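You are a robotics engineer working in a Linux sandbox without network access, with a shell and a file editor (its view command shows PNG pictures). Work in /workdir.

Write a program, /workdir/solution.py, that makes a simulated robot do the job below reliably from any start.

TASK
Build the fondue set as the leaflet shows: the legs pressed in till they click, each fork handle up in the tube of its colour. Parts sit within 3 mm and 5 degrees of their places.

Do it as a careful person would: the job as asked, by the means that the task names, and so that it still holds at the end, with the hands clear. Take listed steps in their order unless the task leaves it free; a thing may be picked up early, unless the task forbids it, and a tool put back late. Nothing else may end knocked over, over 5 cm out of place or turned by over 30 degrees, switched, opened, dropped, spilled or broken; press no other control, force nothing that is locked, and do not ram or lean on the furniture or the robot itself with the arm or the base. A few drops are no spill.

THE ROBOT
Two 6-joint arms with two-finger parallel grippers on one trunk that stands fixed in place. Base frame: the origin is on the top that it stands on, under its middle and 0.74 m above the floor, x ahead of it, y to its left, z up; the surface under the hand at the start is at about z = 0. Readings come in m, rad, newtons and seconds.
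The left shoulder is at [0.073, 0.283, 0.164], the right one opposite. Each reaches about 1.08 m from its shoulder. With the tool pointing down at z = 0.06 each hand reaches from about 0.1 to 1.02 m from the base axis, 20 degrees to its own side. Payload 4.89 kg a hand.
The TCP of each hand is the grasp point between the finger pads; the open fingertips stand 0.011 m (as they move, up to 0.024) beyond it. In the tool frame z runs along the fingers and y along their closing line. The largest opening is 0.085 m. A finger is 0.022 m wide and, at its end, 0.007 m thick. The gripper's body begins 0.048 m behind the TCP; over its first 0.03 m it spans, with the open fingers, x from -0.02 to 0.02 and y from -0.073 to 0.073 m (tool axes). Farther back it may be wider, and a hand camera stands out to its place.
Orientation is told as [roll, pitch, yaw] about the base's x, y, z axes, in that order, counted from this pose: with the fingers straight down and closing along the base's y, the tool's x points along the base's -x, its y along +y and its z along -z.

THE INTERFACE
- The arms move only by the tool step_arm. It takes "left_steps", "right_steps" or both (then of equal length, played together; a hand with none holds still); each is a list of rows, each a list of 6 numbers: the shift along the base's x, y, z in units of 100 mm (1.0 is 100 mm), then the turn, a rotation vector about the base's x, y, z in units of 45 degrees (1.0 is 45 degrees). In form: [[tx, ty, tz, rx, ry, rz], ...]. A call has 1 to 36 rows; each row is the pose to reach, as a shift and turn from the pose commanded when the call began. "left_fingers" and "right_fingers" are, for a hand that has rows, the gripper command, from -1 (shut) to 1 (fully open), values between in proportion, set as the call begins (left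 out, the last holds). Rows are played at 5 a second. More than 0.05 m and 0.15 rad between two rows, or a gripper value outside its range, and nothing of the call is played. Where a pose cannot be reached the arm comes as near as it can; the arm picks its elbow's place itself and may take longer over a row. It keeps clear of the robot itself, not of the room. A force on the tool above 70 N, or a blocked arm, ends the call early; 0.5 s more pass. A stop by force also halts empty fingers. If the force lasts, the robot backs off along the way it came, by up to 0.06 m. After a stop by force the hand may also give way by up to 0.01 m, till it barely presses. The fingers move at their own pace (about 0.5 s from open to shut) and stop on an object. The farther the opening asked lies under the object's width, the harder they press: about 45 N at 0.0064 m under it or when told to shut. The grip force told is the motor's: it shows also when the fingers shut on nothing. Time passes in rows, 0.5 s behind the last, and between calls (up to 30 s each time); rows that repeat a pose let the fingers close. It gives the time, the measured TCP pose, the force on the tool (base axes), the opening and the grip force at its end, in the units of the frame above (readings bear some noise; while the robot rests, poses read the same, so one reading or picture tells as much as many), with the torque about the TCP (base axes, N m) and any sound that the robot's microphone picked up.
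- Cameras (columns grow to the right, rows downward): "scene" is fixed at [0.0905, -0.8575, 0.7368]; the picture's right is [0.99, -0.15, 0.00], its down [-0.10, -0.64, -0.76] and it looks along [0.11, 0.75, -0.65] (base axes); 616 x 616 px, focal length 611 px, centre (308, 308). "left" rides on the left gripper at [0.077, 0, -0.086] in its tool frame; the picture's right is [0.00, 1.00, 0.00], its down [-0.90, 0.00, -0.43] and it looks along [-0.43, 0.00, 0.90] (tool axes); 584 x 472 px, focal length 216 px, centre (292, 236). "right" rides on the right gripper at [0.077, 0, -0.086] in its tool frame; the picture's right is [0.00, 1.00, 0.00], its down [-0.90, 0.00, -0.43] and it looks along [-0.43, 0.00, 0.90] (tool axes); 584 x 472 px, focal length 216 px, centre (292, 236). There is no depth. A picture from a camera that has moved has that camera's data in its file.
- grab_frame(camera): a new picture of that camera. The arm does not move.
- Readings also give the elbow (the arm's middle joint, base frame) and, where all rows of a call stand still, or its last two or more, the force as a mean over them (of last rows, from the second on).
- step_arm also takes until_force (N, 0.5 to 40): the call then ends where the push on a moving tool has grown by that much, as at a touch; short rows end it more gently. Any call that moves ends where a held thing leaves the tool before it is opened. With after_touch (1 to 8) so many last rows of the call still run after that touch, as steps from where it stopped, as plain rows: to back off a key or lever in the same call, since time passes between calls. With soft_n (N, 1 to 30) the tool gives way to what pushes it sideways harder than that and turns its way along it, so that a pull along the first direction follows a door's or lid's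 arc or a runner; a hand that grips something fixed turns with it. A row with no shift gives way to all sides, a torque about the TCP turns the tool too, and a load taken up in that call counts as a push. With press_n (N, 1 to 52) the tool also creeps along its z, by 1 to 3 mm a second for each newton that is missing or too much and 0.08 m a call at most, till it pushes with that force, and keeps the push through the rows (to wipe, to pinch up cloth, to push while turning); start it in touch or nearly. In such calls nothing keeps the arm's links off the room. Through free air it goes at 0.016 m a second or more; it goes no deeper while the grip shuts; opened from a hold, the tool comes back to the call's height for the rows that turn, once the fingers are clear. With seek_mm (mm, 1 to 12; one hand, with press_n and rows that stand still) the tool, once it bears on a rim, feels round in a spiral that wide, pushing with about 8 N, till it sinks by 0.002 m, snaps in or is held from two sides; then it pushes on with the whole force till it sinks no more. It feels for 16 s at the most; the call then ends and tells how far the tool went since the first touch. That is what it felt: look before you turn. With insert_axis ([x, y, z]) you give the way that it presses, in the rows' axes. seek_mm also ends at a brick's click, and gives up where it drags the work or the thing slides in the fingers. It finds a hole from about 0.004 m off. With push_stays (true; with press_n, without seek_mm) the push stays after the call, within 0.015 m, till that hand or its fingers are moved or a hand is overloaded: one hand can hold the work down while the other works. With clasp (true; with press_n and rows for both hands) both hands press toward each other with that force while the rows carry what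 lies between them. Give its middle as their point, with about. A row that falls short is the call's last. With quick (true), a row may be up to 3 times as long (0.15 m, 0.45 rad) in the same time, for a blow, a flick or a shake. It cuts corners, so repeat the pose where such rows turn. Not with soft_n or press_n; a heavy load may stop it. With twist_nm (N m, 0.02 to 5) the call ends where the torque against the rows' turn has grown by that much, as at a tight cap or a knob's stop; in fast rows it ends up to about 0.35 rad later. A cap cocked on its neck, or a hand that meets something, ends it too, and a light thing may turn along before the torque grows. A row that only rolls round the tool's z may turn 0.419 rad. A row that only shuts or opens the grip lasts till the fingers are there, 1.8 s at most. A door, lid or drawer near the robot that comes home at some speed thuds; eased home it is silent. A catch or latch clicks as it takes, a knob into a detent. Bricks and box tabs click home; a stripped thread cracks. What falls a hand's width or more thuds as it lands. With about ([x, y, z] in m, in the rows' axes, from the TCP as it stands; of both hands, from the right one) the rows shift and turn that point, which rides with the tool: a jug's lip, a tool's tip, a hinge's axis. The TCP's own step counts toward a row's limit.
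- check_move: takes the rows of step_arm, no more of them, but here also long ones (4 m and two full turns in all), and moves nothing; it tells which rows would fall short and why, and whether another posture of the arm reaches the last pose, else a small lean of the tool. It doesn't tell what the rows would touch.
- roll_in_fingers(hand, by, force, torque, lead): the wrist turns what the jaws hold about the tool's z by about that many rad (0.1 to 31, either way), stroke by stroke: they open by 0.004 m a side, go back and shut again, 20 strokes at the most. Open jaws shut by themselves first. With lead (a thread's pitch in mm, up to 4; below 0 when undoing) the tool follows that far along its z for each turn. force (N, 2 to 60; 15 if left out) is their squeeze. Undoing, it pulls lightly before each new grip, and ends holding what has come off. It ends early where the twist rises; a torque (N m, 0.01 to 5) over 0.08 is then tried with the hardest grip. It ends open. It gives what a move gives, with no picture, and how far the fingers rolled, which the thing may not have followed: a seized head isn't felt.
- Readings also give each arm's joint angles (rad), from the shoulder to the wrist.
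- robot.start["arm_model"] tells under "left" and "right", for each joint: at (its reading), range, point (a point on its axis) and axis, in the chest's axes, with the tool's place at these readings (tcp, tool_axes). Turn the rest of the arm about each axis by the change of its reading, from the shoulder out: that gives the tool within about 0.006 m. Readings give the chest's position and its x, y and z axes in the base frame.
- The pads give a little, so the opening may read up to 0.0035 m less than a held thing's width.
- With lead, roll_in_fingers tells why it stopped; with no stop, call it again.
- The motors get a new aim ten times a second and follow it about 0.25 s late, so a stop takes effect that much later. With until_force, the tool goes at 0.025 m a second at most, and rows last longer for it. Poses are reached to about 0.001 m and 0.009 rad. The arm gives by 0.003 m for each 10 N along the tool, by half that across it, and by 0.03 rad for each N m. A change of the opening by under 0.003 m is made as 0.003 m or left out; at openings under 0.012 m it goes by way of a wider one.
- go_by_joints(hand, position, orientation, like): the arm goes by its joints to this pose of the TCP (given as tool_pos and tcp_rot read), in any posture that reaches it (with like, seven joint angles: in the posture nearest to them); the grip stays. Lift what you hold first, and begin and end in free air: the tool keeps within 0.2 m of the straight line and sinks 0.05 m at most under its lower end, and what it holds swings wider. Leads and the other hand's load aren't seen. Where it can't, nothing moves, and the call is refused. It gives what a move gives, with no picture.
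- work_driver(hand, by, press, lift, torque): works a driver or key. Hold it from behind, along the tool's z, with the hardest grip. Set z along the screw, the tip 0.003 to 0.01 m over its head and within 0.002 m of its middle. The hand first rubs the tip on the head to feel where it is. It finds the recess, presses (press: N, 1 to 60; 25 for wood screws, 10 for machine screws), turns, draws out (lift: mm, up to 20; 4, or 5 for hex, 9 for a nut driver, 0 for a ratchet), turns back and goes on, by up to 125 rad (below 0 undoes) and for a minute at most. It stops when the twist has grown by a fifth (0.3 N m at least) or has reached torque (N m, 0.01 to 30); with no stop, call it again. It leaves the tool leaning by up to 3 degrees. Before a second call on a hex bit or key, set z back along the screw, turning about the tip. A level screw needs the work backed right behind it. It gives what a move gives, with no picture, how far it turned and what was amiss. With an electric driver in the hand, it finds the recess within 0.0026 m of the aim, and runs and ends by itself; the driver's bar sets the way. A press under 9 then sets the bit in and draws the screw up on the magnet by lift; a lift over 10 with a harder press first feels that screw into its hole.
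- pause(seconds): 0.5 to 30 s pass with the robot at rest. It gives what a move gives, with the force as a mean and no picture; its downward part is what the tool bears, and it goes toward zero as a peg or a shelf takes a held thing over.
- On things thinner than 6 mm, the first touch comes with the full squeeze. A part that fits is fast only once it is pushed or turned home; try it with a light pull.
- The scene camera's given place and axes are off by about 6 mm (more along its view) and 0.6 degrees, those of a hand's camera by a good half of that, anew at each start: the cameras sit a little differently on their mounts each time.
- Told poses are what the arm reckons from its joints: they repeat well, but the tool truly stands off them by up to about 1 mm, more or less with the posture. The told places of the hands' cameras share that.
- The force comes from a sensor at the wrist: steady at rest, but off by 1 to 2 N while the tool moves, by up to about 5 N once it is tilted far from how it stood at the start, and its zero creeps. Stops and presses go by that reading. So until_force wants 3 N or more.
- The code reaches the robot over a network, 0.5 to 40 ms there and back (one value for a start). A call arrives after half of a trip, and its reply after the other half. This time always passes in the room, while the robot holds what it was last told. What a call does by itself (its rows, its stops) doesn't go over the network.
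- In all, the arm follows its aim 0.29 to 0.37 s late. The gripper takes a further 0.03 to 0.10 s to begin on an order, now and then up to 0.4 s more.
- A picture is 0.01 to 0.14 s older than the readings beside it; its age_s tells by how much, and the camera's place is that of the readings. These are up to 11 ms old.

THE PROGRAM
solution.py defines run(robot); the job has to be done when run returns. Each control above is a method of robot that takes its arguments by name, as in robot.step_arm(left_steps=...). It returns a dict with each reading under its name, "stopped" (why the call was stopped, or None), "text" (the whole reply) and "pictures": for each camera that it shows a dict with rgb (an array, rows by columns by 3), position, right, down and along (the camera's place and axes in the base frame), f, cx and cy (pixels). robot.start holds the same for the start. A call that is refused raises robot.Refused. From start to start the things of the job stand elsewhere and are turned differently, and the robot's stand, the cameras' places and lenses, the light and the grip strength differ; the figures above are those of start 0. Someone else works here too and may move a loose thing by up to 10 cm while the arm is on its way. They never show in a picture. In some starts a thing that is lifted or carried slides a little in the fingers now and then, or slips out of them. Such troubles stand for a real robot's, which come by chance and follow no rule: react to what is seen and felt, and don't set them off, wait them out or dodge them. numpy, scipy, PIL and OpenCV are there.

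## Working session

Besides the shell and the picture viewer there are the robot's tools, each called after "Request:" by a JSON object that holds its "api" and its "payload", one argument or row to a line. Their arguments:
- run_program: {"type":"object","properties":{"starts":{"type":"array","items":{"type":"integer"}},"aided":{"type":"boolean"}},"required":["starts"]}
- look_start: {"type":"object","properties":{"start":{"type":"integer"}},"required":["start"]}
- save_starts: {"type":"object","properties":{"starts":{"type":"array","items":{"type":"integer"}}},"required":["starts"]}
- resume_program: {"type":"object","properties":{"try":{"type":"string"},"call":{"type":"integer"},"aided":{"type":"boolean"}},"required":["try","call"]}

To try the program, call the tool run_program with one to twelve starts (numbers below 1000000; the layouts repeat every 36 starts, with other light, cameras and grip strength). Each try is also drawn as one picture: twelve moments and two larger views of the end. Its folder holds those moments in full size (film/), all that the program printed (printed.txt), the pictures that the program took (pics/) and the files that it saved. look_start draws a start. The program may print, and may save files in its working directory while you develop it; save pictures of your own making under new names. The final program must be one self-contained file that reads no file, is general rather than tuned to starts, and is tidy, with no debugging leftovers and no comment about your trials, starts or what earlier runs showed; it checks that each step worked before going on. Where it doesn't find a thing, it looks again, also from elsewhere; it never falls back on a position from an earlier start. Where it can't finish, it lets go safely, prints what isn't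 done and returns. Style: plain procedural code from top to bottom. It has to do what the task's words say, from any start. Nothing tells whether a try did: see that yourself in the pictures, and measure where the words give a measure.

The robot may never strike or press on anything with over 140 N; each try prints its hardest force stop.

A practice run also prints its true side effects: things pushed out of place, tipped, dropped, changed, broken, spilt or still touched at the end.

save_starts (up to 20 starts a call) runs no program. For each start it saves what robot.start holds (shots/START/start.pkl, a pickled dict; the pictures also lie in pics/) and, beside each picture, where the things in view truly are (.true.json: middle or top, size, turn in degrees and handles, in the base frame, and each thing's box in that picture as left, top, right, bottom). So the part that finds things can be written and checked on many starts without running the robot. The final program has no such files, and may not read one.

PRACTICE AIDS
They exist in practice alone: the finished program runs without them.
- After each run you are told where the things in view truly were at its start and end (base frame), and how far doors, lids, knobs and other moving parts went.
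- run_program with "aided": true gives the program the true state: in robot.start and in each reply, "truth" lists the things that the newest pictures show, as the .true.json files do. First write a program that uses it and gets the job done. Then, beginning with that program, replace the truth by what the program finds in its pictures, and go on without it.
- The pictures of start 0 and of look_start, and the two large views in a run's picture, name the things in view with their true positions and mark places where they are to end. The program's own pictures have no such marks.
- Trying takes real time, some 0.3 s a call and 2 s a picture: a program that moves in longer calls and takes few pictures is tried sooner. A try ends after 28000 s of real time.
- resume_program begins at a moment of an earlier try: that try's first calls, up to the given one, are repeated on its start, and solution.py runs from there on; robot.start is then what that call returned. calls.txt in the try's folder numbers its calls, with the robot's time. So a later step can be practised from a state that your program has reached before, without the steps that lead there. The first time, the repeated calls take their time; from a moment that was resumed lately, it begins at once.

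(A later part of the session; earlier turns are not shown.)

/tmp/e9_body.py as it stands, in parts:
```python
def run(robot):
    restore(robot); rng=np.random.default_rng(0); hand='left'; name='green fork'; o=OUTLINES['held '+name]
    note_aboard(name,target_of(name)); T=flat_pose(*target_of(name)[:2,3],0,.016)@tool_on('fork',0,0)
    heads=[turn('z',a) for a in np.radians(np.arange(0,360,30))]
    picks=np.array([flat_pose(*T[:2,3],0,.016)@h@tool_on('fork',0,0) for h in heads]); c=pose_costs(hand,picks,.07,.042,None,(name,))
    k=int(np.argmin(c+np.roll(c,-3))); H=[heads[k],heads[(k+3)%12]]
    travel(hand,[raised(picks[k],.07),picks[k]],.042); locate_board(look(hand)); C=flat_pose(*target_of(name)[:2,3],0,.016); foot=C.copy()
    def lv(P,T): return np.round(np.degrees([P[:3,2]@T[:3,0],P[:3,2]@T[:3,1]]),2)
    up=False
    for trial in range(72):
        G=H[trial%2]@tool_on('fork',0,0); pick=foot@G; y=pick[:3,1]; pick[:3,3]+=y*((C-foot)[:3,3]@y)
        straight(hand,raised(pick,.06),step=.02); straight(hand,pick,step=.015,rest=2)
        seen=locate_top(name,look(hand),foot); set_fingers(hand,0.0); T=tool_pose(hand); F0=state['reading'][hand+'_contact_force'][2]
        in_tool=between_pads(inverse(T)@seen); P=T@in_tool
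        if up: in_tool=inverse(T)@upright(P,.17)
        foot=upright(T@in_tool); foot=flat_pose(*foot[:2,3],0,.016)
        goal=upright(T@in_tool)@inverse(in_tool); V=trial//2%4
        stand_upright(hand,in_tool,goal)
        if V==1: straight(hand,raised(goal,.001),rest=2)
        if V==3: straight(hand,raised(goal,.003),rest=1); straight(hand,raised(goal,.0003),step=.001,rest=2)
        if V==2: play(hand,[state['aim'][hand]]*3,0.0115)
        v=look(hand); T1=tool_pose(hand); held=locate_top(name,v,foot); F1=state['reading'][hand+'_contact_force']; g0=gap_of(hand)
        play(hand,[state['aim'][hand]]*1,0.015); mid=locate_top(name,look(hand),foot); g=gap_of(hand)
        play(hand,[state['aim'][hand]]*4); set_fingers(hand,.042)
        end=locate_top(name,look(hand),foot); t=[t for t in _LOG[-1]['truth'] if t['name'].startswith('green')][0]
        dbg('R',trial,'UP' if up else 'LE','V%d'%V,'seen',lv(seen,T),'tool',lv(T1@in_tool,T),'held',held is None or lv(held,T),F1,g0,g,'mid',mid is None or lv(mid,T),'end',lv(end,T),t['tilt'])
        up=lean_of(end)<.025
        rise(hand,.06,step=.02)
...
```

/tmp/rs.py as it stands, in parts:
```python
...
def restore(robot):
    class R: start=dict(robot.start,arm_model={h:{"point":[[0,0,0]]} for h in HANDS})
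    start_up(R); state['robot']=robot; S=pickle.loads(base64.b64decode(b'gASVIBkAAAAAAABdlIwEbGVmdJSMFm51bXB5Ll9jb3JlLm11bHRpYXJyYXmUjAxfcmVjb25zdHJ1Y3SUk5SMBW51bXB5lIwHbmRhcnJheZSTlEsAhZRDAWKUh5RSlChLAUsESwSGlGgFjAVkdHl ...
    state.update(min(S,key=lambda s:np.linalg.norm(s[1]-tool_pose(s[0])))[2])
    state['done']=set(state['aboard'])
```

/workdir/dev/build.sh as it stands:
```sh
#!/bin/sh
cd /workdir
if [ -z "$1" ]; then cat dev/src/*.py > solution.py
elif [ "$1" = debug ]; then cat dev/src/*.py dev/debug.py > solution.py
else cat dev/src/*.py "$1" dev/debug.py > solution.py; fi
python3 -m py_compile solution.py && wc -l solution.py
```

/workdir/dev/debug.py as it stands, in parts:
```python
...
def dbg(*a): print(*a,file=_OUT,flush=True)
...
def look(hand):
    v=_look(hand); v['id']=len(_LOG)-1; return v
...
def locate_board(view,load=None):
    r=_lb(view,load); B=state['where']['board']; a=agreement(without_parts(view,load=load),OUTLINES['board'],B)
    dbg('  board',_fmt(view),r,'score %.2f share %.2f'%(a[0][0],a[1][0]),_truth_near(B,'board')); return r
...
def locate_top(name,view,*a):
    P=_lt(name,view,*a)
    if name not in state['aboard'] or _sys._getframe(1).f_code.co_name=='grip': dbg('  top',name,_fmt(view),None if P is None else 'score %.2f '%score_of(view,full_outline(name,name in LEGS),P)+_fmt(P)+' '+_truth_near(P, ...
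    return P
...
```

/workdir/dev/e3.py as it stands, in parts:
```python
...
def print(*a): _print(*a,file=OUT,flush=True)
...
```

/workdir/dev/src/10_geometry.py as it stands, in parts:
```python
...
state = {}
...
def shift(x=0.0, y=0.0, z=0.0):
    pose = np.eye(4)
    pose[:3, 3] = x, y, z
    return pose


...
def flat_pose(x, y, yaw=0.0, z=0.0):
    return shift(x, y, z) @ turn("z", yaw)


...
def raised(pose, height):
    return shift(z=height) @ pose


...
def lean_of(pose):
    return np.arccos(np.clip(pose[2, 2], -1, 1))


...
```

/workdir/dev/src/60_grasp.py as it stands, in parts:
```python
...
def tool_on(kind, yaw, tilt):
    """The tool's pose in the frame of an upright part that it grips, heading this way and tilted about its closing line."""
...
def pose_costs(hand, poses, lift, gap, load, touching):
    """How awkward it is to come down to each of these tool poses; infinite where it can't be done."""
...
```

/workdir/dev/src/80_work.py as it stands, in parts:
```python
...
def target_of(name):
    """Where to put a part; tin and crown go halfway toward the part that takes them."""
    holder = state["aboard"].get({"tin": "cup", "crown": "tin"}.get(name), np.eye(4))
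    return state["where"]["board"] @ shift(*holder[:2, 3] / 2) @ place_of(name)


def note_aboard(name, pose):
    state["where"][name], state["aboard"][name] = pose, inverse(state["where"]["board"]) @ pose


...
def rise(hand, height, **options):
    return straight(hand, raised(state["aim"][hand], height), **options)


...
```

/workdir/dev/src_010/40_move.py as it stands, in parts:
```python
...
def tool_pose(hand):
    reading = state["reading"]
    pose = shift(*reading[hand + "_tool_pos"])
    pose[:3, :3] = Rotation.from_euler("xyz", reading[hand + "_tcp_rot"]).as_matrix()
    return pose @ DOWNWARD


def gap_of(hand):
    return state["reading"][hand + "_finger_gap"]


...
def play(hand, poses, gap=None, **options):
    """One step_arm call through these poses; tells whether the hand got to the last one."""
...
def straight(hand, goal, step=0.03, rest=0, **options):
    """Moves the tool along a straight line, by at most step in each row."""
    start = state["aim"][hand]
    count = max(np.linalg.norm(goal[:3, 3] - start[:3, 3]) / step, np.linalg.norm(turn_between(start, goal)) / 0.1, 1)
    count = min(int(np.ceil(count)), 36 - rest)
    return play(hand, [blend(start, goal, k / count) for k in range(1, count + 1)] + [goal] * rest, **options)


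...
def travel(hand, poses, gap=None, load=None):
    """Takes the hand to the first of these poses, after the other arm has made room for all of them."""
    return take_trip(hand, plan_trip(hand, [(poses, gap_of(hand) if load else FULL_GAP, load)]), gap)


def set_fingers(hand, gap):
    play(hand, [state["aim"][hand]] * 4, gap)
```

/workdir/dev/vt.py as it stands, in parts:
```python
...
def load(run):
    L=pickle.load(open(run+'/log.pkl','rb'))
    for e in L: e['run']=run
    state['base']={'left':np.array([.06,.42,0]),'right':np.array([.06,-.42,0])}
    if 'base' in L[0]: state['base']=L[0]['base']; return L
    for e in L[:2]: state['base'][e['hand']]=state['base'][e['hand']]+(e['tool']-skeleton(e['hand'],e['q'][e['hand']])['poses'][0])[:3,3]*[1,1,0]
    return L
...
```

```bash
cd /workdir; grep "^R" runs/014_start36/notes.txt | cut -c3-200 | sed 's/  */ /g; s/\[ /[/g; s/ \]/]/g; s/,//g' | sort -k3,3 -k2,2 -s
```

```text
0 LE V0 seen [-1.79 -2.69] tool [-0.3 -0.23] held [-0.39 -0.23] [1.6 -1.5 -0.2] 0.0129 0.0153 mid [-1.45 -0.18] end [-3.14 -0.67] 3
1 LE V0 seen [0.32 -2.82] tool [-0.2 -0.] held [0.06 0.08] [-0.2 -0.5 -0.4] 0.0129 0.0153 mid [1.34 0.08] end [1.34 0.07] 1
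8 LE V0 seen [0.47 -3.51] tool [-0.04 -0.] held [-0.06 -0.03] [-0.3 0.5 0.2] 0.0129 0.0156 mid [-2.52 0.37] end [-2.51 0.37] 3
9 LE V0 seen [-0.39 -2.13] tool [0.13 0.17] held [-0.01 0.43] [1.1 -1.2 -0.1] 0.0129 0.0156 mid [2.92 0.36] end [2.93 0.34] 3
24 LE V0 seen [0.46 -2.24] tool [-0.05 -0.] held [0.12 -0.02] [-0.3 -0.1 0.5] 0.0129 0.0156 mid [-3.05 0.39] end [-3.06 0.4] 4
25 LE V0 seen [-0.48 -3.02] tool [0.03 -0.] held [0.04 0.11] [0.2 -0.2 -0.2] 0.0129 0.0156 mid [1.2 -0.41] end [2.09 -1.91] 3
33 LE V0 seen [-0.34 3.11] tool [0.18 0.] held [0.44 -0.06] [1.1 -1.3 -0.3] 0.0129 0.0156 mid [0.13 0.22] end [-2.84 1.36] 4
40 LE V0 seen [-0.23 -2.98] tool [-0.23 -0.] held [-0.12 0.03] [0.6 -0.4 0.8] 0.0129 0.0156 mid [0.22 -0.4] end [0.23 -0.48] 1
48 LE V0 seen [-0.2 -2.46] tool [-0.2 -0.] held [-0.13 0.02] [-0.3 -0.8 1.2] 0.0129 0.0156 mid [-3.13 -0.28] end [-2.92 -0.38] 3
49 LE V0 seen [0.3 -2.73] tool [-0.1 -0.] held [-0.07 0.06] [0.2 -1.3 0.5] 0.0129 0.0156 mid [-3.2 -0.1] end [-3.16 -0.11] 3
56 LE V0 seen [-0.08 -2.72] tool [-0.08 0.34] held [-0.22 0.45] [0.0 -0.5 0.0] 0.0129 0.0156 mid [-0.06 0.29] end [0.44 -3.12] 3
57 LE V0 seen [3.39 0.55] tool [0.02 -0.] held [-0.08 -0.05] [0.9 -0.4 0.1] 0.0129 0.0156 mid [-0.47 0.44] end [0.06 0.07] 0
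65 LE V0 seen [0.38 -2.72] tool [0.04 -0.4] held [0.13 -0.17] [0.9 -0.9 1.2] 0.0129 0.0156 mid [1.44 -0.39] end [2.6 -1.38] 3
16 UP V0 seen [0.01 -0.8] tool [0.11 -0.11] held [0.02 -0.04] [-0.2 -1.1 0.9] 0.0129 0.0156 mid [0.22 -0.11] end [0.86 0.08] 0
17 UP V0 seen [-0.31 0.81] tool [-0.11 0.11] held [-0.16 0.29] [0.1 -0.6 1.8] 0.0129 0.0156 mid [2.77 0.7] end [2.77 0.72] 3
32 UP V0 seen [0.17 -0.95] tool [-0. -0.23] held [-0.01 -0.27] [-0.4 -0.2 -0.3] 0.0129 0.0156 mid [2.98 0.16] end [2.97 0.2] 3
41 UP V0 seen [0.39 -0.02] tool [-0.11 -0.17] held [-0.16 -0.1] [0.8 -0.6 0.5] 0.0129 0.0156 mid [-0.2 -0.24] end [2.59 -0.27] 3
64 UP V0 seen [-0.23 -0.25] tool [-0.23 0.] held [-0.28 -0.07] [0.4 -0.3 0.7] 0.0129 0.0156 mid [-2.95 -0.28] end [-2.91 -0.33] 3
3 LE V1 seen [0.03 2.68] tool [0.03 0.] held [-0.81 0.09] [0.0 0.2 -0.5] 0.0129 0.0153 mid [-2.49 -0.04] end [-2.46 -0.04] 2
10 LE V1 seen [-0.03 -2.78] tool [-0.03 0.17] held [-0.49 0.18] [0.0 -0.1 -0.5] 0.0129 0.0156 mid [2.19 -0.21] end [2.21 -0.31] 2
11 LE V1 seen [0.41 2.43] tool [-0.05 0.12] held [-0.18 0.04] [0.6 -0.6 -0.5] 0.0129 0.0156 mid [-2.41 0.95] end [-2.42 0.98] 3
18 LE V1 seen [0.4 -3.08] tool [-0.12 -0.] held [-0.45 -0.02] [0.1 0.0 -0.4] 0.0129 0.0156 mid [-0.11 -0.] end [-0.7 2.48] 3
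19 LE V1 seen [-2.62 -0.4] tool [-0.04 0.29] held [-0.53 0.03] [0.2 -0.9 -0.5] 0.0129 0.0156 mid [-3.39 0.8] end [-3.3 0.8] 4
26 LE V1 seen [-2.08 -2.08] tool [-0.25 0.06] held [-0.81 0.09] [0.9 -0.8 -0.3] 0.0129 0.0156 mid [-3.13 0.01] end [-3.09 -0.02] 3
27 LE V1 seen [-0.19 -2.86] tool [-0.19 0.11] held [-0.57 -0.02] [0.6 -0.6 -0.1] 0.0129 0.0156 mid [2.47 0.15] end [2.5 0.15] 3
34 LE V1 seen [1.14 2.85] tool [-0.29 -0.29] held [-0.27 -0.24] [0.4 -0.5 -0.4] 0.0129 0.0156 mid [2.4 0.07] end [2.41 0.1] 3
35 LE V1 seen [-0.32 2.45] tool [-0.15 0.] held [-0.43 0.13] [0.3 -0.9 -0.4] 0.0129 0.0156 mid [-3.31 -0.11] end [-3.27 -0.1] 4
42 LE V1 seen [-0.11 -2.7] tool [-0.11 -0.] held [-0.53 0.15] [0.7 -0.2 -0.4] 0.0129 0.0156 mid [-2.83 0.09] end [-2.84 0.08] 3
43 LE V1 seen [-0.19 -2.7] tool [-0.19 0.11] held [-0.33 0.01] [0.2 -0.8 0.0] 0.0129 0.0156 mid [-3.23 0.18] end [-3.2 0.17] 3
50 LE V1 seen [-0.43 2.82] tool [-0.03 -0.17] held [-0.14 0.05] [0.5 -1.4 1.0] 0.0129 0.0156 mid [-3.14 0.09] end [-3.12 0.09] 3
51 LE V1 seen [-0.33 -2.99] tool [0.18 -0.] held [-0.25 0.07] [0.7 -0.5 -0.2] 0.0129 0.0156 mid [2.15 0.36] end [2.18 0.36] 2
59 LE V1 seen [2.34 0.53] tool [-0.18 0.11] held [-0.1 0.16] [-0.1 -1.1 0.0] 0.0129 0.0156 mid [2.39 0.36] end [2.42 0.38] 2
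66 LE V1 seen [-1.26 -2.53] tool [0.12 -0.12] held [-0.46 0.02] [0.4 -1.2 -0.5] 0.0129 0.0156 mid [-2.95 -0.18] end [-2.94 -0.21] 3
67 LE V1 seen [0.12 -2.88] tool [0.12 -0.] held [-0. 0.18] [0.1 -0.6 0.1] 0.0129 0.0156 mid [-1.59 -0.33] end [-1.62 -0.36] 2
2 UP V1 seen [-0.12 -1.51] tool [-0.06 -0.11] held [-0.67 0.1] [0.3 0.2 -0.8] 0.0129 0.0153 mid [2.59 -0.17] end [2.64 -0.16] 3
58 UP V1 seen [-0.01 -0.08] tool [-0.23 -0.23] held [-0.7 -0.13] [1.3 -0.4 -0.5] 0.0129 0.0156 mid [-0.36 -0.17] end [0.08 -2.59] 2
4 LE V2 seen [0.12 2.15] tool [0.12 0.] held [-2.55 -0.] [0.5 -1.1 -0.2] 0.0129 0.0153 mid [-2.62 0.] end [-2.6 -0.01] 3
5 LE V2 seen [-0.4 -2.49] tool [0.06 0.11] held [-3.24 0.32] [0.8 -0.9 0.1] 0.0168 0.0153 mid [-3.42 0.3] end [-3.38 0.29] 3
12 LE V2 seen [0.78 2.49] tool [0.16 -0.4] held [-2.71 -0.] [-0.3 -0.5 -0.3] 0.0129 0.0153 mid [-2.91 -0.06] end [-2.9 -0.07] 3
13 LE V2 seen [-0.26 -2.66] tool [-0.26 -0.] held [-0.5 0.02] [0.2 -0.7 0.3] 0.0129 0.0156 mid [-3.42 -0.16] end [-3.42 -0.17] 3
20 LE V2 seen [0.6 3.2] tool [-0.32 0.06] held [-3.58 0.03] [0.1 1.1 -0.4] 0.0129 0.0153 mid [-3.43 0.06] end [-3.38 0.03] 4
21 LE V2 seen [0.05 -3.01] tool [0.34 0.28] held [0.07 0.31] [-0.2 -0.6 0.0] 0.0129 0.0156 mid [0. 0.51] end [-0.38 2.54] 2
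28 LE V2 seen [0.28 -2.76] tool [0.28 -0.] held [0.28 -0.09] [0.0 -0.6 0.4] 0.0129 0.0156 mid [-1.38 0.28] end [-2.92 0.05] 3
29 LE V2 seen [-0.06 -2.8] tool [-0.17 -0.] held [2.34 -0.27] [-1.4 0.5 7.8] 0.0141 0.0153 mid [2.42 0.09] end [2.41 0.08] 3
36 LE V2 seen [-0.38 3.14] tool [-0.38 0.] held [-2.8 0.01] [0.0 -0.9 -0.2] 0.0129 0.0156 mid [-2.85 -0.03] end [-2.85 -0.05] 3
37 LE V2 seen [-0.18 -2.54] tool [-0.18 -0.] held [-1.39 0.08] [0.2 0.1 1.1] 0.0129 0.0156 mid [-3.29 -0.15] end [-3.29 -0.16] 3
44 LE V2 seen [-0.04 2.87] tool [-0.04 0.] held [1.13 -0.03] [-0.1 -0.6 0.8] 0.0129 0.0156 mid [0.19 -0.42] end [-0.11 -0.14] 0
52 LE V2 seen [0.49 -2.33] tool [0.2 -0.] held [0.26 -0.09] [-0.3 -0.7 0.0] 0.0129 0.0156 mid [-2.95 -0.45] end [-2.96 -0.49] 3
53 LE V2 seen [0.5 -2.84] tool [0.21 0.34] held [-0.77 0.12] [0.4 -0.5 -0.2] 0.0129 0.0153 mid [-0.83 0.07] end [-0.83 0.05] 1
60 LE V2 seen [0.3 -2.24] tool [0.07 -0.] held [0.05 0.07] [-0.3 -1.0 0.6] 0.0129 0.0156 mid [2.54 -0.34] end [2.55 -0.43] 3
61 LE V2 seen [0.65 2.25] tool [0.19 -0.11] held [-2.19 -0.22] [0.0 -0.5 0.5] 0.0129 0.0153 mid [-2.34 -0.29] end [-2.35 -0.3] 3
68 LE V2 seen [-0.17 1.98] tool [0.23 0.4] held [-2.99 0.16] [-0.3 -0.9 -0.2] 0.0216 0.0153 mid [-3.02 0.16] end [-2.95 0.13] 4
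69 LE V2 seen [0.06 -3.24] tool [0.06 -0.12] held [-1.88 -0.27] [-0.2 -0.7 0.6] 0.0207 0.0153 mid [-2.06 -0.01] end [-2.06 -0.02] 3
45 UP V2 seen [-0.06 -0.19] tool [0. 0.] held [-1.03 0.09] [0.1 0.0 0.4] 0.0129 0.0156 mid [-3.1 -0.41] end [-3.07 -0.43] 3
6 LE V3 seen [0.26 3.4] tool [0.14 0.12] held [-0.14 0.24] [0.1 0.2 -1.0] 0.0129 0.0156 mid [-2.98 -0.08] end [-2.91 -0.15] 3
7 LE V3 seen [0.55 -2.99] tool [0.55 -0.] held [0.25 0.22] [-0.2 -0.1 -0.5] 0.0129 0.0156 mid [3.64 0.45] end [3.65 0.48] 3
14 LE V3 seen [-0.24 2.87] tool [0.22 -0.06] held [-0.06 0.2] [0.3 -1.5 0.7] 0.0129 0.0156 mid [2.97 -0.31] end [3. -0.31] 3
15 LE V3 seen [0.17 2.95] tool [-0.23 0.12] held [-0.35 0.3] [0.1 -1.0 -0.9] 0.0129 0.0156 mid [0.67 -0.12] end [0.67 -0.13] 1
22 LE V3 seen [2.17 0.26] tool [-0.24 0.11] held [-0.18 0.05] [-0.3 0.1 0.1] 0.0129 0.0156 mid [0.05 -0.09] end [0.1 -0.02] 0
30 LE V3 seen [-0.13 -2.3] tool [-0.02 0.23] held [0.12 0.16] [0.5 -1.5 -0.3] 0.0129 0.0156 mid [2.34 0.43] end [2.32 0.51] 2
31 LE V3 seen [-0.46 2.23] tool [0.06 0.] held [-0.24 0.2] [0.5 -0.3 -0.3] 0.0129 0.0156 mid [0.67 0.19] end [0.7 0.21] 1
38 LE V3 seen [-0.19 3.35] tool [0.21 0.06] held [-0.02 0.28] [-0.1 -1.0 0.1] 0.0129 0.0156 mid [2.68 -0.18] end [2.68 -0.17] 2
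39 LE V3 seen [0.36 2.49] tool [-0.1 0.12] held [-0.38 0.14] [0.1 -0.4 -0.3] 0.0129 0.0156 mid [2.86 -0.07] end [2.89 -0.1] 3
46 LE V3 seen [-0.6 2.9] tool [0.03 0.] held [-0.22 0.07] [0.4 -0.6 -0.1] 0.0129 0.0156 mid [-1.61 0.35] end [-2.45 1.57] 3
47 LE V3 seen [-1.72 -2.46] tool [-0.12 -0.] held [-0.48 0.26] [0.8 -0.9 -0.2] 0.0129 0.0156 mid [1. -0.25] end [2.16 -0.16] 3
55 LE V3 seen [0.09 2.62] tool [0.09 0.] held [-0.07 0.1] [0.1 -0.2 1.3] 0.0129 0.0156 mid [2.84 0.08] end [2.84 0.08] 3
62 LE V3 seen [-0.15 2.45] tool [-0.15 0.] held [-0.13 0.06] [0.1 -1.0 0.3] 0.0129 0.0156 mid [-1.01 0.48] end [-1.62 1.85] 3
63 LE V3 seen [-2.1 -1.44] tool [-0.15 0.11] held [-0.29 0.01] [0.9 0.2 0.2] 0.0129 0.0156 mid [0.23 0.29] end [0.07 0.] 0
70 LE V3 seen [0.1 2.11] tool [0.1 0.] held [-0.23 0.04] [-0.1 -0.6 -0.2] 0.0129 0.0156 mid [-2.12 0.49] end [-2.09 0.49] 2
71 LE V3 seen [-0.28 -2.19] tool [0.18 -0.] held [-0.03 0.03] [0.3 -0.7 -0.4] 0.0129 0.0156 mid [0.05 0.08] end [0.06 0.06] 0
23 UP V3 seen [-0.36 0.16] tool [-0.23 0.06] held [-0.28 0.25] [-0.2 -0.7 -0.2] 0.0129 0.0156 mid [1.86 0.63] end [1.94 0.64] 2
54 UP V3 seen [-0.09 0.82] tool [-0. -0.11] held [-0.11 -0.18] [0.5 -1.0 0.4] 0.0129 0.0156 mid [2.62 -0.29] end [2.64 -0.28] 3
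```

```bash
cd /workdir
python3 - <<'E'
s=open('/tmp/e9_body.py').read()
a=s.index("        if V==1:"); b=s.index("        play(hand,[state['aim'][hand]]*4); set")
s=s[:a]+'''        g0=gap_of(hand); T1=tool_pose(hand); F1=state['reading'][hand+'_contact_force']; held=None
        play(hand,[state['aim'][hand]]*4,[.0123,.0127,.0131,.0136][V]); mid=locate_top(name,look(hand),foot); g=gap_of(hand); g0=state['reading'][hand+'_finger_force']
        play(hand,[state['aim'][hand]]*3,.0168); set_fingers(hand,.042)
'''+s[s.index("        end=locate_top"):]
s=s.replace("'held',held is None or lv(held,T),","").replace("range(72)","range(56)")
open('/tmp/e10_body.py','w').write(s)
E
cat /tmp/rs.py /tmp/e10_body.py > dev/e10.py; sh dev/build.sh dev/e10.py
```

```text
1516 solution.py
```

Request:
{"api": "resume_program", "payload": {
  "try": "012_start36",
  "call": 471,
  "aided": true
}}

```text
start 36: the program ran to its end; ended at 1725 s after 626 calls; force stops 0; side effects: none; picture: runs/015_start36/film.png
truly, at the start (base frame, m): basalt board middle [0.359, -0.024, 0.036], turned -90.0 degrees; burner cup middle [0.209, -0.418, 0.012], turned 70.0 degrees; fuel tin middle [0.125, 0.031, 0.016], turned -59.0 degrees; flame crown middle [0.114, -0.153, 0.009], turned -116.0 degrees; stand ring middle [0.443, 0.234, 0.005], turned -90.0 degrees; enamel caquelon middle [0.377, -0.283, 0.035], turned -98.0 degrees; green dipping fork middle [0.315, 0.384, 0.101], turned -73.0 degrees; blue dipping fork middle [0.367, 0.401, 0.101], turned -73.0 degrees; yellow dipping fork middle [0.42, 0.417, 0.101], turned -73.0 degrees; red dipping fork middle [0.473, 0.433, 0.101], turned -73.0 degrees; stand leg middle [0.177, 0.284, 0.057], turned 124.0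 degrees; stand leg middle [0.207, 0.238, 0.057], turned 124.0 degrees; stand leg middle [0.238, 0.192, 0.057], turned 124.0 degrees; leaflet middle [0.596, -0.134, 0.133], turned -86.0 degrees; fork rack middle [0.394, 0.409, 0.016], turned 17.0 degrees; leg rack middle [0.207, 0.238, 0.016], turned -56.0 degrees
truly, at the end (base frame, m): basalt board middle [0.359, -0.024, 0.036], turned -90.0 degrees; stand ring middle [0.359, -0.024, 0.109], turned -90.0 degrees; enamel caquelon middle [0.361, -0.024, 0.137], turned -88.0 degrees; green dipping fork middle [0.428, 0.079, 0.109], turned -139.0 degrees; blue dipping fork middle [0.283, -0.13, 0.109], turned -146.0 degrees; yellow dipping fork middle [0.435, -0.127, 0.109], turned -124.0 degrees; red dipping fork middle [0.291, 0.077, 0.109], turned -122.0 degrees; stand leg middle [0.326, -0.081, 0.065], turned 78.0 degrees; stand leg middle [0.327, 0.033, 0.065], turned 144.0 degrees; leaflet middle [0.596, -0.134, 0.133], turned -86.0 degrees; leg rack middle [0.208, 0.237, 0.016], turned -56.0 degrees; fork rack middle [0.393, 0.408, 0.016], turned 17.0 degrees
```

```bash
cd /workdir; grep "^R" runs/015_start36/notes.txt | cut -c3-200 | sed 's/  */ /g; s/\[ /[/g; s/ \]/]/g; s/,//g; s/seen \[[^]]*\] //' | sort -k3,3 -s
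```

```text
0 LE V0 tool [-0.11 -0.17] [1.2 -0.7 -0.7] 0.6 0.0123 mid [-3.24 -0.02] end [-3.24 -0.13] 3
1 LE V0 tool [0.29 0.11] [0.2 -0.4 0.1] 1.6 0.0129 mid [1.77 0.31] end [2.92 0.7] 3
8 LE V0 tool [0.23 -0.12] [0.3 -1.2 0.0] 1.0 0.0129 mid [3.5 -0.09] end [3.51 -0.09] 3
9 LE V0 tool [0.22 0.] [0.2 0.0 -0.2] 1.2 0.0129 mid [2.78 0.14] end [2.97 0.15] 3
16 UP V0 tool [0.11 -0.06] [-0.3 -0.2 0.1] 1.0 0.0129 mid [0.79 -0.09] end [2.78 -1.66] 3
17 LE V0 tool [-0.27 -0.11] [-0.4 -0.3 -0.4] 1.0 0.0129 mid [0.98 -0.17] end [2.39 -0.79] 2
24 LE V0 tool [-0.15 0.] [0.8 -0.6 -0.1] 0.8 0.0129 mid [0.02 0.03] end [-3.28 0.67] 4
25 LE V0 tool [0.14 -0.] [0.4 -0.4 0.2] 1.1 0.0129 mid [0.12 0.06] end [-0.3 2.26] 2
32 LE V0 tool [-0.16 0.] [0.2 -0.9 1.3] 0.8 0.0129 mid [-0.38 0.] end [0.08 -2.46] 2
33 LE V0 tool [0.23 -0.17] [0.0 -0.9 -0.3] 0.7 0.0129 mid [-2.41 -0.11] end [-2.43 -0.14] 3
40 LE V0 tool [-0.3 0.] [-0.2 -0.4 0.7] 1.2 0.0129 mid [-1.07 -0.04] end [-3.11 0.05] 3
41 LE V0 tool [0.1 -0.] [0.1 -0.8 0.2] 0.9 0.0129 mid [-1.59 0.01] end [-2.75 -0.48] 3
48 LE V0 tool [0.27 -0.06] [0.0 -1.6 0.6] 0.7 0.0129 mid [0.52 0.04] end [3.27 0.63] 3
49 LE V0 tool [0.06 -0.11] [0.4 -0.3 0.6] 1.4 0.0129 mid [-2.06 0.06] end [-3.03 -0.53] 3
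2 LE V1 tool [-0.07 -0.] [0.3 -0.2 -0.2] 1.2 0.0129 mid [-3.02 0.26] end [-3.03 0.24] 3
3 LE V1 tool [0.3 -0.] [1.4 -0.4 -0.6] 2.2 0.0129 mid [2.31 -0.32] end [3.36 -0.54] 4
10 LE V1 tool [0.1 -0.] [0.1 -0.4 0.6] 0.5 0.0129 mid [1.44 -0.03] end [0.24 -0.16] 0
11 UP V1 tool [0.23 -0.11] [0.6 -0.3 0.5] 1.3 0.0129 mid [0.48 -0.08] end [2.91 0.52] 3
18 LE V1 tool [0.14 -0.06] [0.1 -1.3 -0.2] 1.6 0.0129 mid [1.21 -0.07] end [3.34 -1.07] 4
19 LE V1 tool [0.16 0.] [0.2 -0.6 0.0] 0.8 0.0129 mid [-2.31 0.05] end [-2.3 0.06] 2
26 LE V1 tool [0.17 -0.] [0.0 -0.2 -0.1] 0.6 0.0129 mid [1.87 0.11] end [2.66 0.59] 3
27 LE V1 tool [0.25 0.34] [-0.6 -0.1 -0.1] 0.9 0.0129 mid [-2.55 0.04] end [-2.54 0.05] 3
34 LE V1 tool [0.06 0.] [0.7 -0.6 1.1] 0.6 0.0129 mid [-0.56 -0.05] end [3.11 -0.47] 3
35 LE V1 tool [-0.43 0.] [0.5 -0.7 0.3] 1.0 0.0129 mid [-3.09 0.07] end [-3.03 0.04] 3
42 LE V1 tool [0.14 0.] [0.0 -0.9 0.1] 0.5 0.0129 mid [-1.65 0.04] end [-1.65 -0.02] 2
43 LE V1 tool [-0.11 -0.] [0.3 -0.2 0.8] 0.9 0.0129 mid [-1.08 0.03] end [-2.99 -0.59] 3
50 LE V1 tool [-0.18 0.] [0.6 -1.0 0.0] 0.8 0.0129 mid [-0.36 0.19] end [-2.58 0.07] 3
51 LE V1 tool [-0.01 -0.] [0.3 -0.1 1.2] 0.9 0.0129 mid [1.36 -0.4] end [3.01 -0.13] 3
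4 LE V2 tool [0.41 -0.] [0.8 -0.6 -0.1] 0.1 0.0132 mid [0.26 0.02] end [0.48 -3.32] 3
5 LE V2 tool [0.14 0.11] [0.1 -0.2 -1.2] 0.0 0.0132 mid [3.23 0.46] end [3.22 0.49] 3
12 LE V2 tool [-0.07 0.17] [0.5 -0.4 0.5] 0.1 0.0135 mid [2.62 0.42] end [2.62 0.44] 3
13 LE V2 tool [-0.01 0.12] [0.9 0.0 -0.2] 0.1 0.0135 mid [-2.83 0.04] end [-2.79 0.05] 3
20 LE V2 tool [0.12 -0.06] [0.4 -0.1 -0.5] 0.0 0.0135 mid [0.23 -0.17] end [0.4 -1.16] 1
21 UP V2 tool [-0.11 0.06] [-0.2 -0.4 0.8] 0.1 0.0135 mid [-3.54 -0.06] end [-3.5 -0.05] 2
28 LE V2 tool [-0.22 0.] [-0.1 -0.3 0.8] 0.1 0.0135 mid [-0.08 -0.21] end [-2.48 -0.63] 2
29 LE V2 tool [-0.11 -0.] [0.7 -0.8 0.3] 0.1 0.0135 mid [-2.34 -0.06] end [-2.36 -0.08] 3
36 LE V2 tool [0.19 0.] [1.0 -1.3 0.1] 0.1 0.0135 mid [0.41 -0.15] end [0.32 0.31] 0
37 UP V2 tool [0.11 0.11] [0.2 -1.6 0.5] 0.0 0.0135 mid [-2.73 0.05] end [-2.78 0.04] 3
44 LE V2 tool [-0.07 0.06] [0.9 -0.5 0.0] 0.0 0.0135 mid [0.39 -0.18] end [2.14 -1.22] 2
45 LE V2 tool [-0.24 0.12] [0.1 -0.4 0.1] 0.0 0.0135 mid [-0. -0.08] end [-0.17 0.62] 1
52 LE V2 tool [0.2 -0.] [0.1 -0.9 0.5] 0.0 0.0135 mid [1. 0.12] end [3.44 -0.08] 3
53 LE V2 tool [0.07 0.] [0.5 -1.3 1.3] 0.0 0.0135 mid [1.23 0.27] end [2.84 0.56] 3
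6 LE V3 tool [-0.19 0.23] [0.0 -0.5 -0.7] 0.2 0.0135 mid [0.01 0.12] end [0.27 -3.34] 3
7 LE V3 tool [0.1 -0.34] [-0.6 -0.4 -0.4] 0.0 0.0135 mid [2.61 -0.82] end [2.6 -0.85] 3
14 LE V3 tool [0.25 0.] [0.6 -1.1 1.2] 0.0 0.0135 mid [0.5 -0.15] end [0.96 -2.6] 3
15 LE V3 tool [-0.27 0.] [-0.6 -0.5 -0.7] 0.1 0.0135 mid [0.05 0.16] end [0.36 0.03] 0
22 LE V3 tool [-0.23 0.] [0.3 -0.5 1.3] 0.0 0.0135 mid [-2.57 0.07] end [-2.51 0.02] 3
23 LE V3 tool [-0.32 -0.] [1.0 0.1 -0.2] 0.1 0.0135 mid [-3.2 -0.17] end [-3.15 -0.16] 3
30 LE V3 tool [-0.1 0.17] [0.0 -1.0 -0.3] 0.0 0.0135 mid [0.22 0.09] end [0.84 -2.98] 3
31 LE V3 tool [-0.38 0.11] [0.7 -1.1 -0.9] 0.1 0.0135 mid [-3.04 0.32] end [-3.02 0.29] 3
38 LE V3 tool [0.16 -0.23] [0.4 -0.6 0.4] 0.1 0.0135 mid [0.14 -0.47] end [-2.12 -0.27] 2
39 LE V3 tool [-0.25 -0.] [0.4 -0.3 0.9] 0.0 0.0135 mid [-3.19 -0.01] end [-3.37 -0.03] 3
46 UP V3 tool [-0.11 0.11] [1.2 -0.9 0.4] 0.0 0.0135 mid [2.1 0.04] end [2.07 0.05] 3
47 LE V3 tool [0.1 0.] [0.4 -0.5 1.0] 0.2 0.0135 mid [-2.9 0.18] end [-2.84 0.15] 3
54 LE V3 tool [0.04 -0.] [-0.2 0.2 -0.6] 0.1 0.0135 mid [3.03 0.21] end [3.06 0.23] 3
55 LE V3 tool [-0.06 0.] [0.1 -1.4 1.4] 0.0 0.0135 mid [2.68 0.19] end [2.7 0.17] 3
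```

```bash
cd /workdir
cat > /tmp/e11_body.py <<'E'
def run(robot):
    restore(robot); rng=np.random.default_rng(0); hand='left'; name='green fork'
    note_aboard(name,target_of(name)); G=tool_on('fork',0,0)
    def best(C,heads):
        picks=np.array([flat_pose(*C[:2,3],h,.016)@G for h in heads]); c=pose_costs(hand,picks,.07,.042,None,(name,))
        return picks[np.argmin(c)] if np.isfinite(c).any() else None
    def lv(P,T): return np.round(np.degrees([P[:3,2]@T[:3,0],P[:3,2]@T[:3,1]]),2)
    p=best(target_of(name),np.arange(12)*.52); travel(hand,[raised(p,.07),p],.042); locate_board(look(hand)); C=flat_pose(*target_of(name)[:2,3],0,.016)
    P=locate_top(name,look(hand),C)
    for trial in range(40):
        if lean_of(P)<.03:
            h=rng.uniform(0,3.14); p=best(C,[h,h+np.pi]); s=rng.choice([-1,1])
            rise(hand,.06,step=.02); travel(hand,[raised(p,.06),p],.042); straight(hand,p,step=.02)
            straight(hand,p@shift(0,s*.0225),step=.003); straight(hand,p,step=.01,rest=1)
            P=locate_top(name,look(hand),C)
        h=np.arctan2(P[1,2],P[0,2]); p=best(C,[h+np.pi/2,h-np.pi/2])
        if p is None: dbg('R no heading'); P=C; continue
        rise(hand,.06,step=.02); travel(hand,[raised(p,.06),p],.042); straight(hand,p,step=.02,rest=2)
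        seen=locate_top(name,look(hand),C); s=np.sign(seen[:3,2]@p[:3,1]); V=trial%4; half=gap_of(hand)/2
        if V<3:
            end=half-.0065-[.001,.001,.002][V]
            straight(hand,p@shift(0,-s*max(half-.0065-.0125,0)),step=.003)
            straight(hand,p@shift(0,-s*end),step=[.001,.0004,.001][V],rest=3)
        else:
            play(hand,[state['aim'][hand]]*6,.0155)
        mid=locate_top(name,look(hand),C)
        if V<3: straight(hand,p,step=.004,rest=2)
        else: set_fingers(hand,.042)
        P=locate_top(name,look(hand),C); t=[t for t in _LOG[-1]['truth'] if t['name'].startswith('green')][0]
        dbg('R',trial,'V%d'%V,'seen',lv(seen,p),'mid',mid is None or lv(mid,p),'end',lv(P,p),t['tilt'],t['centre'][:2])
CAP=1300
E
cat /tmp/rs.py /tmp/e11_body.py > dev/e11.py; sh dev/build.sh dev/e11.py
```

```text
1521 solution.py
```

Request:
{"api": "resume_program", "payload": {
  "try": "012_start36",
  "call": 471,
  "aided": true
}}

```text
start 36: the program ran to its end; ended at 1433 s after 402 calls; force stops 0; side effects: none; picture: runs/016_start36/film.png
truly, at the start (base frame, m): basalt board middle [0.359, -0.024, 0.036], turned -90.0 degrees; burner cup middle [0.209, -0.418, 0.012], turned 70.0 degrees; fuel tin middle [0.125, 0.031, 0.016], turned -59.0 degrees; flame crown middle [0.114, -0.153, 0.009], turned -116.0 degrees; stand ring middle [0.443, 0.234, 0.005], turned -90.0 degrees; enamel caquelon middle [0.377, -0.283, 0.035], turned -98.0 degrees; green dipping fork middle [0.315, 0.384, 0.101], turned -73.0 degrees; blue dipping fork middle [0.367, 0.401, 0.101], turned -73.0 degrees; yellow dipping fork middle [0.42, 0.417, 0.101], turned -73.0 degrees; red dipping fork middle [0.473, 0.433, 0.101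], turned -73.0 degrees; stand leg middle [0.177, 0.284, 0.057], turned 124.0 degrees; stand leg middle [0.207, 0.238, 0.057], turned 124.0 degrees; stand leg middle [0.238, 0.192, 0.057], turned 124.0 degrees; leaflet middle [0.596, -0.134, 0.133], turned -86.0 degrees; fork rack middle [0.394, 0.409, 0.016], turned 17.0 degrees; leg rack middle [0.207, 0.238, 0.016], turned -56.0 degrees
truly, at the end (base frame, m): basalt board middle [0.359, -0.024, 0.036], turned -90.0 degrees; stand ring middle [0.359, -0.024, 0.109], turned -90.0 degrees; enamel caquelon middle [0.361, -0.024, 0.137], turned -88.0 degrees; green dipping fork middle [0.433, 0.076, 0.109], turned -135.0 degrees; blue dipping fork middle [0.283, -0.13, 0.109], turned -146.0 degrees; yellow dipping fork middle [0.435, -0.127, 0.109], turned -124.0 degrees; red dipping fork middle [0.291, 0.077, 0.109], turned -122.0 degrees; stand leg middle [0.326, -0.081, 0.065], turned 78.0 degrees; stand leg middle [0.327, 0.033, 0.065], turned 144.0 degrees; leaflet middle [0.596, -0.134, 0.133], turned -86.0 degrees; leg rack middle [0.208, 0.237, 0.016], turned -56.0 degrees; fork rack middle [0.393, 0.408, 0.016], turned 17.0 degrees
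```

```bash
cd /workdir; grep "^R" runs/016_start36/notes.txt | cut -c3-200 | sed 's/  */ /g; s/\[ /[/g; s/ \]/]/g; s/,//g' | sort -k2,2 -s
```

```text
0 V0 seen [-0.22 -2.99] mid [2.17 -0.34] end [2.31 -0.46] 2 [0.428 0.082]
4 V0 seen [-0.21 -2.91] mid [-0.81 1.64] end [-0.83 1.62] 2 [0.433 0.083]
8 V0 seen [-0.07 3.15] mid [-2.69 -0.02] end [-2.66 -0.05] 3 [0.433 0.077]
12 V0 seen [0.05 -2.98] mid [-0. -0.53] end [-3.06 0.73] 3 [0.435 0.083]
16 V0 seen [0.12 -2.39] mid [-0.22 2.72] end [-0.22 2.84] 3 [0.435 0.079]
20 V0 seen [-0.18 -3.] mid [-0.15 -0.43] end [-0.01 -0.48] 1 [0.432 0.08]
24 V0 seen [0.03 -2.51] mid [3.54 0.09] end [3.44 0.04] 4 [0.431 0.085]
28 V0 seen [0.08 -2.59] mid [0.08 -0.21] end [0.04 -0.36] 1 [0.431 0.08]
32 V0 seen [-0.04 -3.18] mid [-0.21 0.47] end [-0.14 0.48] 0 [0.431 0.081]
36 V0 seen [-0.03 -3.08] mid [-0.08 -0.15] end [0.24 0.43] 0 [0.433 0.081]
1 V1 seen [0.07 -2.37] mid [2.22 -0.55] end [2.18 -0.32] 2 [0.432 0.084]
5 V1 seen [0.15 1.8] mid [0.33 -2.91] end [0.18 -3.] 3 [0.43 0.076]
9 V1 seen [-0.17 -2.65] mid [-2.41 1.92] end [-2.41 1.9] 3 [0.433 0.085]
13 V1 seen [-0.07 2.98] mid [-2.92 0.71] end [-2.99 1.05] 4 [0.435 0.077]
17 V1 seen [0.1 2.67] mid [-0.22 -1.52] end [-0.02 -1.58] 1 [0.429 0.081]
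21 V1 seen [0.12 3.01] mid [-0.25 -1.71] end [-0.26 -1.71] 2 [0.431 0.078]
25 V1 seen [-0.17 3.37] mid [2.54 0.61] end [2.75 1.16] 3 [0.427 0.081]
29 V1 seen [-0.15 3.13] mid [-2.88 -0.56] end [-2.85 -0.59] 3 [0.433 0.076]
33 V1 seen [-0.02 3.06] mid [-1.13 -2.47] end [-1.04 -2.54] 3 [0.429 0.077]
37 V1 seen [-0.05 -3.07] mid [0.08 0.33] end [0.06 0.29] 0 [0.432 0.081]
2 V2 seen [0.01 2.26] mid [-2.26 1.05] end [-2.23 0.89] 2 [0.435 0.081]
6 V2 seen [0.13 -2.99] mid [2.29 -0.5] end [2.37 -0.45] 2 [0.428 0.081]
10 V2 seen [0.14 2.99] mid [-2.4 -0.85] end [-3.02 0.02] 3 [0.436 0.078]
14 V2 seen [0.03 -3.12] mid [-0.2 -0.43] end [-2.97 1.18] 3 [0.433 0.085]
18 V2 seen [0.01 -2.89] mid [-3.05 -0.75] end [-3.04 -1.05] 4 [0.436 0.08]
22 V2 seen [0.13 -1.72] mid [1. 3.01] end [1.07 3.06] 3 [0.431 0.085]
26 V2 seen [-0.07 -3.24] mid [0.07 -0.91] end [-0.46 2.58] 3 [0.435 0.079]
30 V2 seen [-0.18 -2.85] mid [-1.34 0.72] end [-3.17 0.97] 4 [0.436 0.083]
34 V2 seen [-0.12 -2.68] mid [0.93 1.49] end [0.95 1.5] 2 [0.432 0.083]
38 V2 seen [0.1 3.04] mid [-1.06 -2.8] end [-0.99 -2.79] 3 [0.433 0.076]
3 V3 seen [0.03 2.23] mid [-3.01 -0.27] end [-2.92 -0.33] 3 [0.432 0.076]
7 V3 seen [-0.11 -2.54] mid [-0.09 -0.69] end [-0.39 -0.14] 1 [0.432 0.08]
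11 V3 seen [-0.13 3.03] mid [-0.12 -0.39] end [0. -0.47] 0 [0.431 0.081]
15 V3 seen [-0.04 3.05] mid [2.25 0.17] end [2.22 0.2] 2 [0.428 0.082]
19 V3 seen [-0.24 3.07] mid [0.27 -0.25] end [-2.91 0.95] 3 [0.432 0.076]
23 V3 seen [-0.2 3.22] mid [-0.14 -0.15] end [2.22 0.08] 2 [0.428 0.08]
27 V3 seen [-0.09 -2.55] mid [2.58 0.45] end [2.6 0.49] 3 [0.429 0.077]
31 V3 seen [-0.05 3.26] mid [-2.88 0.58] end [-3.19 0.75] 4 [0.435 0.077]
35 V3 seen [-0.12 1.81] mid [2.91 -0.24] end [2.89 -0.25] 3 [0.427 0.08]
39 V3 seen [-0.02 -2.96] mid [-0.11 0.46] end [-0.23 -2.97] 3 [0.433 0.076]
```

```bash
cd /workdir; cat > /tmp/t4.py <<'E'
import pickle,glob,itertools
for r in ['012_start36','005_start16']+[x.split('/')[-1] for x in glob.glob('/workdir/runs/006*')]+['010_start38','010_start39']:
    L=pickle.load(open('/workdir/runs/'+r+'/log.pkl','rb'))
    for c in ('red','green','blue','yellow'):
        S=[]
        for e in L:
            for t in e['truth']:
                if t['name'].startswith(c) and abs(t['foot_top_z'][0]-.016)<.002:
                    S.append(('*' if c in e['tag'] else '')+str(t['tilt']))
        if S: print(r,c,' '.join(k+('x%d'%n if n>1 else '') for k,n in ((k,len(list(g))) for k,g in itertools.groupby(['*' if s[0]=='*' else s for s in S]))))
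print()
import collections
for r in glob.glob('/workdir/runs/010*')+glob.glob('/workdir/runs/006*'):
    L=pickle.load(open(r+'/log.pkl','rb')); out=[]
    for c in ('red','green','blue','yellow'):
        S=[t['tilt'] for e in L[:55] for t in e['truth'] if t['name'].startswith(c) and abs(t['foot_top_z'][0]-.008)<.002 and 'fork' not in e['tag']]
        out.append(' '.join('%dx%d'%(k,len(list(g))) for k,g in itertools.groupby(S)))
    print(r[-8:],' | '.join(out))
E
python3 /tmp/t4.py
```

```text
012_start36 red *x13 0x9 1 3 *x8 3x24 2 3 *x37 3x53
012_start36 green *x33 3x56 0 *x5 0x57 1 *x5 0x48
012_start36 blue *x5 0x12 1 *x5 1x2 0x55 3 *x16 0x32
012_start36 yellow *x13 0x47 4 *x16 0x57 3 *x32
005_start16 red * 0x15
005_start16 green * 1x4 0x6
005_start16 blue * 3x5
005_start16 yellow *
006_start2 red * 3x10
006_start2 green * 3x4 4
006_start2 blue *
006_start9 red * 4x15
006_start9 green * 3x10
006_start9 blue * 0x5
006_start9 yellow *
006_start0 red * 3x15
006_start0 green * 3x10
006_start0 blue * 3x5
006_start0 yellow *
006_start4 red * 1x4 0x11
006_start4 green * 3x10
006_start4 blue * 3x5
006_start4 yellow *
006_start13 red * 3x15
006_start13 green * 3x10
006_start13 blue * 3x5
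006_start13 yellow *
010_start38 red *x13 3x25 *x29 3x36
010_start39 blue * 0x111
010_start39 yellow *x16 3x118

_start36 0x55 | 0x55 | 0x55 | 0x55
_start37 2x55 | 0x9 1x46 | 0x55 | 0x55
_start38 0x55 | 0x55 | 0x55 | 0x55
_start39 0x55 | 0x55 | 0x55 | 0x55
6_start2 0x46 | 0x46 | 0x46 | 0x46
6_start9 0x52 | 0x52 | 0x52 | 0x52
6_start0 0x52 | 0x52 | 0x52 | 0x52
6_start1 2x52 | 0x8 2x44 | 0x52 | 0x52
6_start4 0x52 | 0x52 | 0x52 | 0x52
_start13 0x52 | 0x52 | 0x52 | 0x52
```

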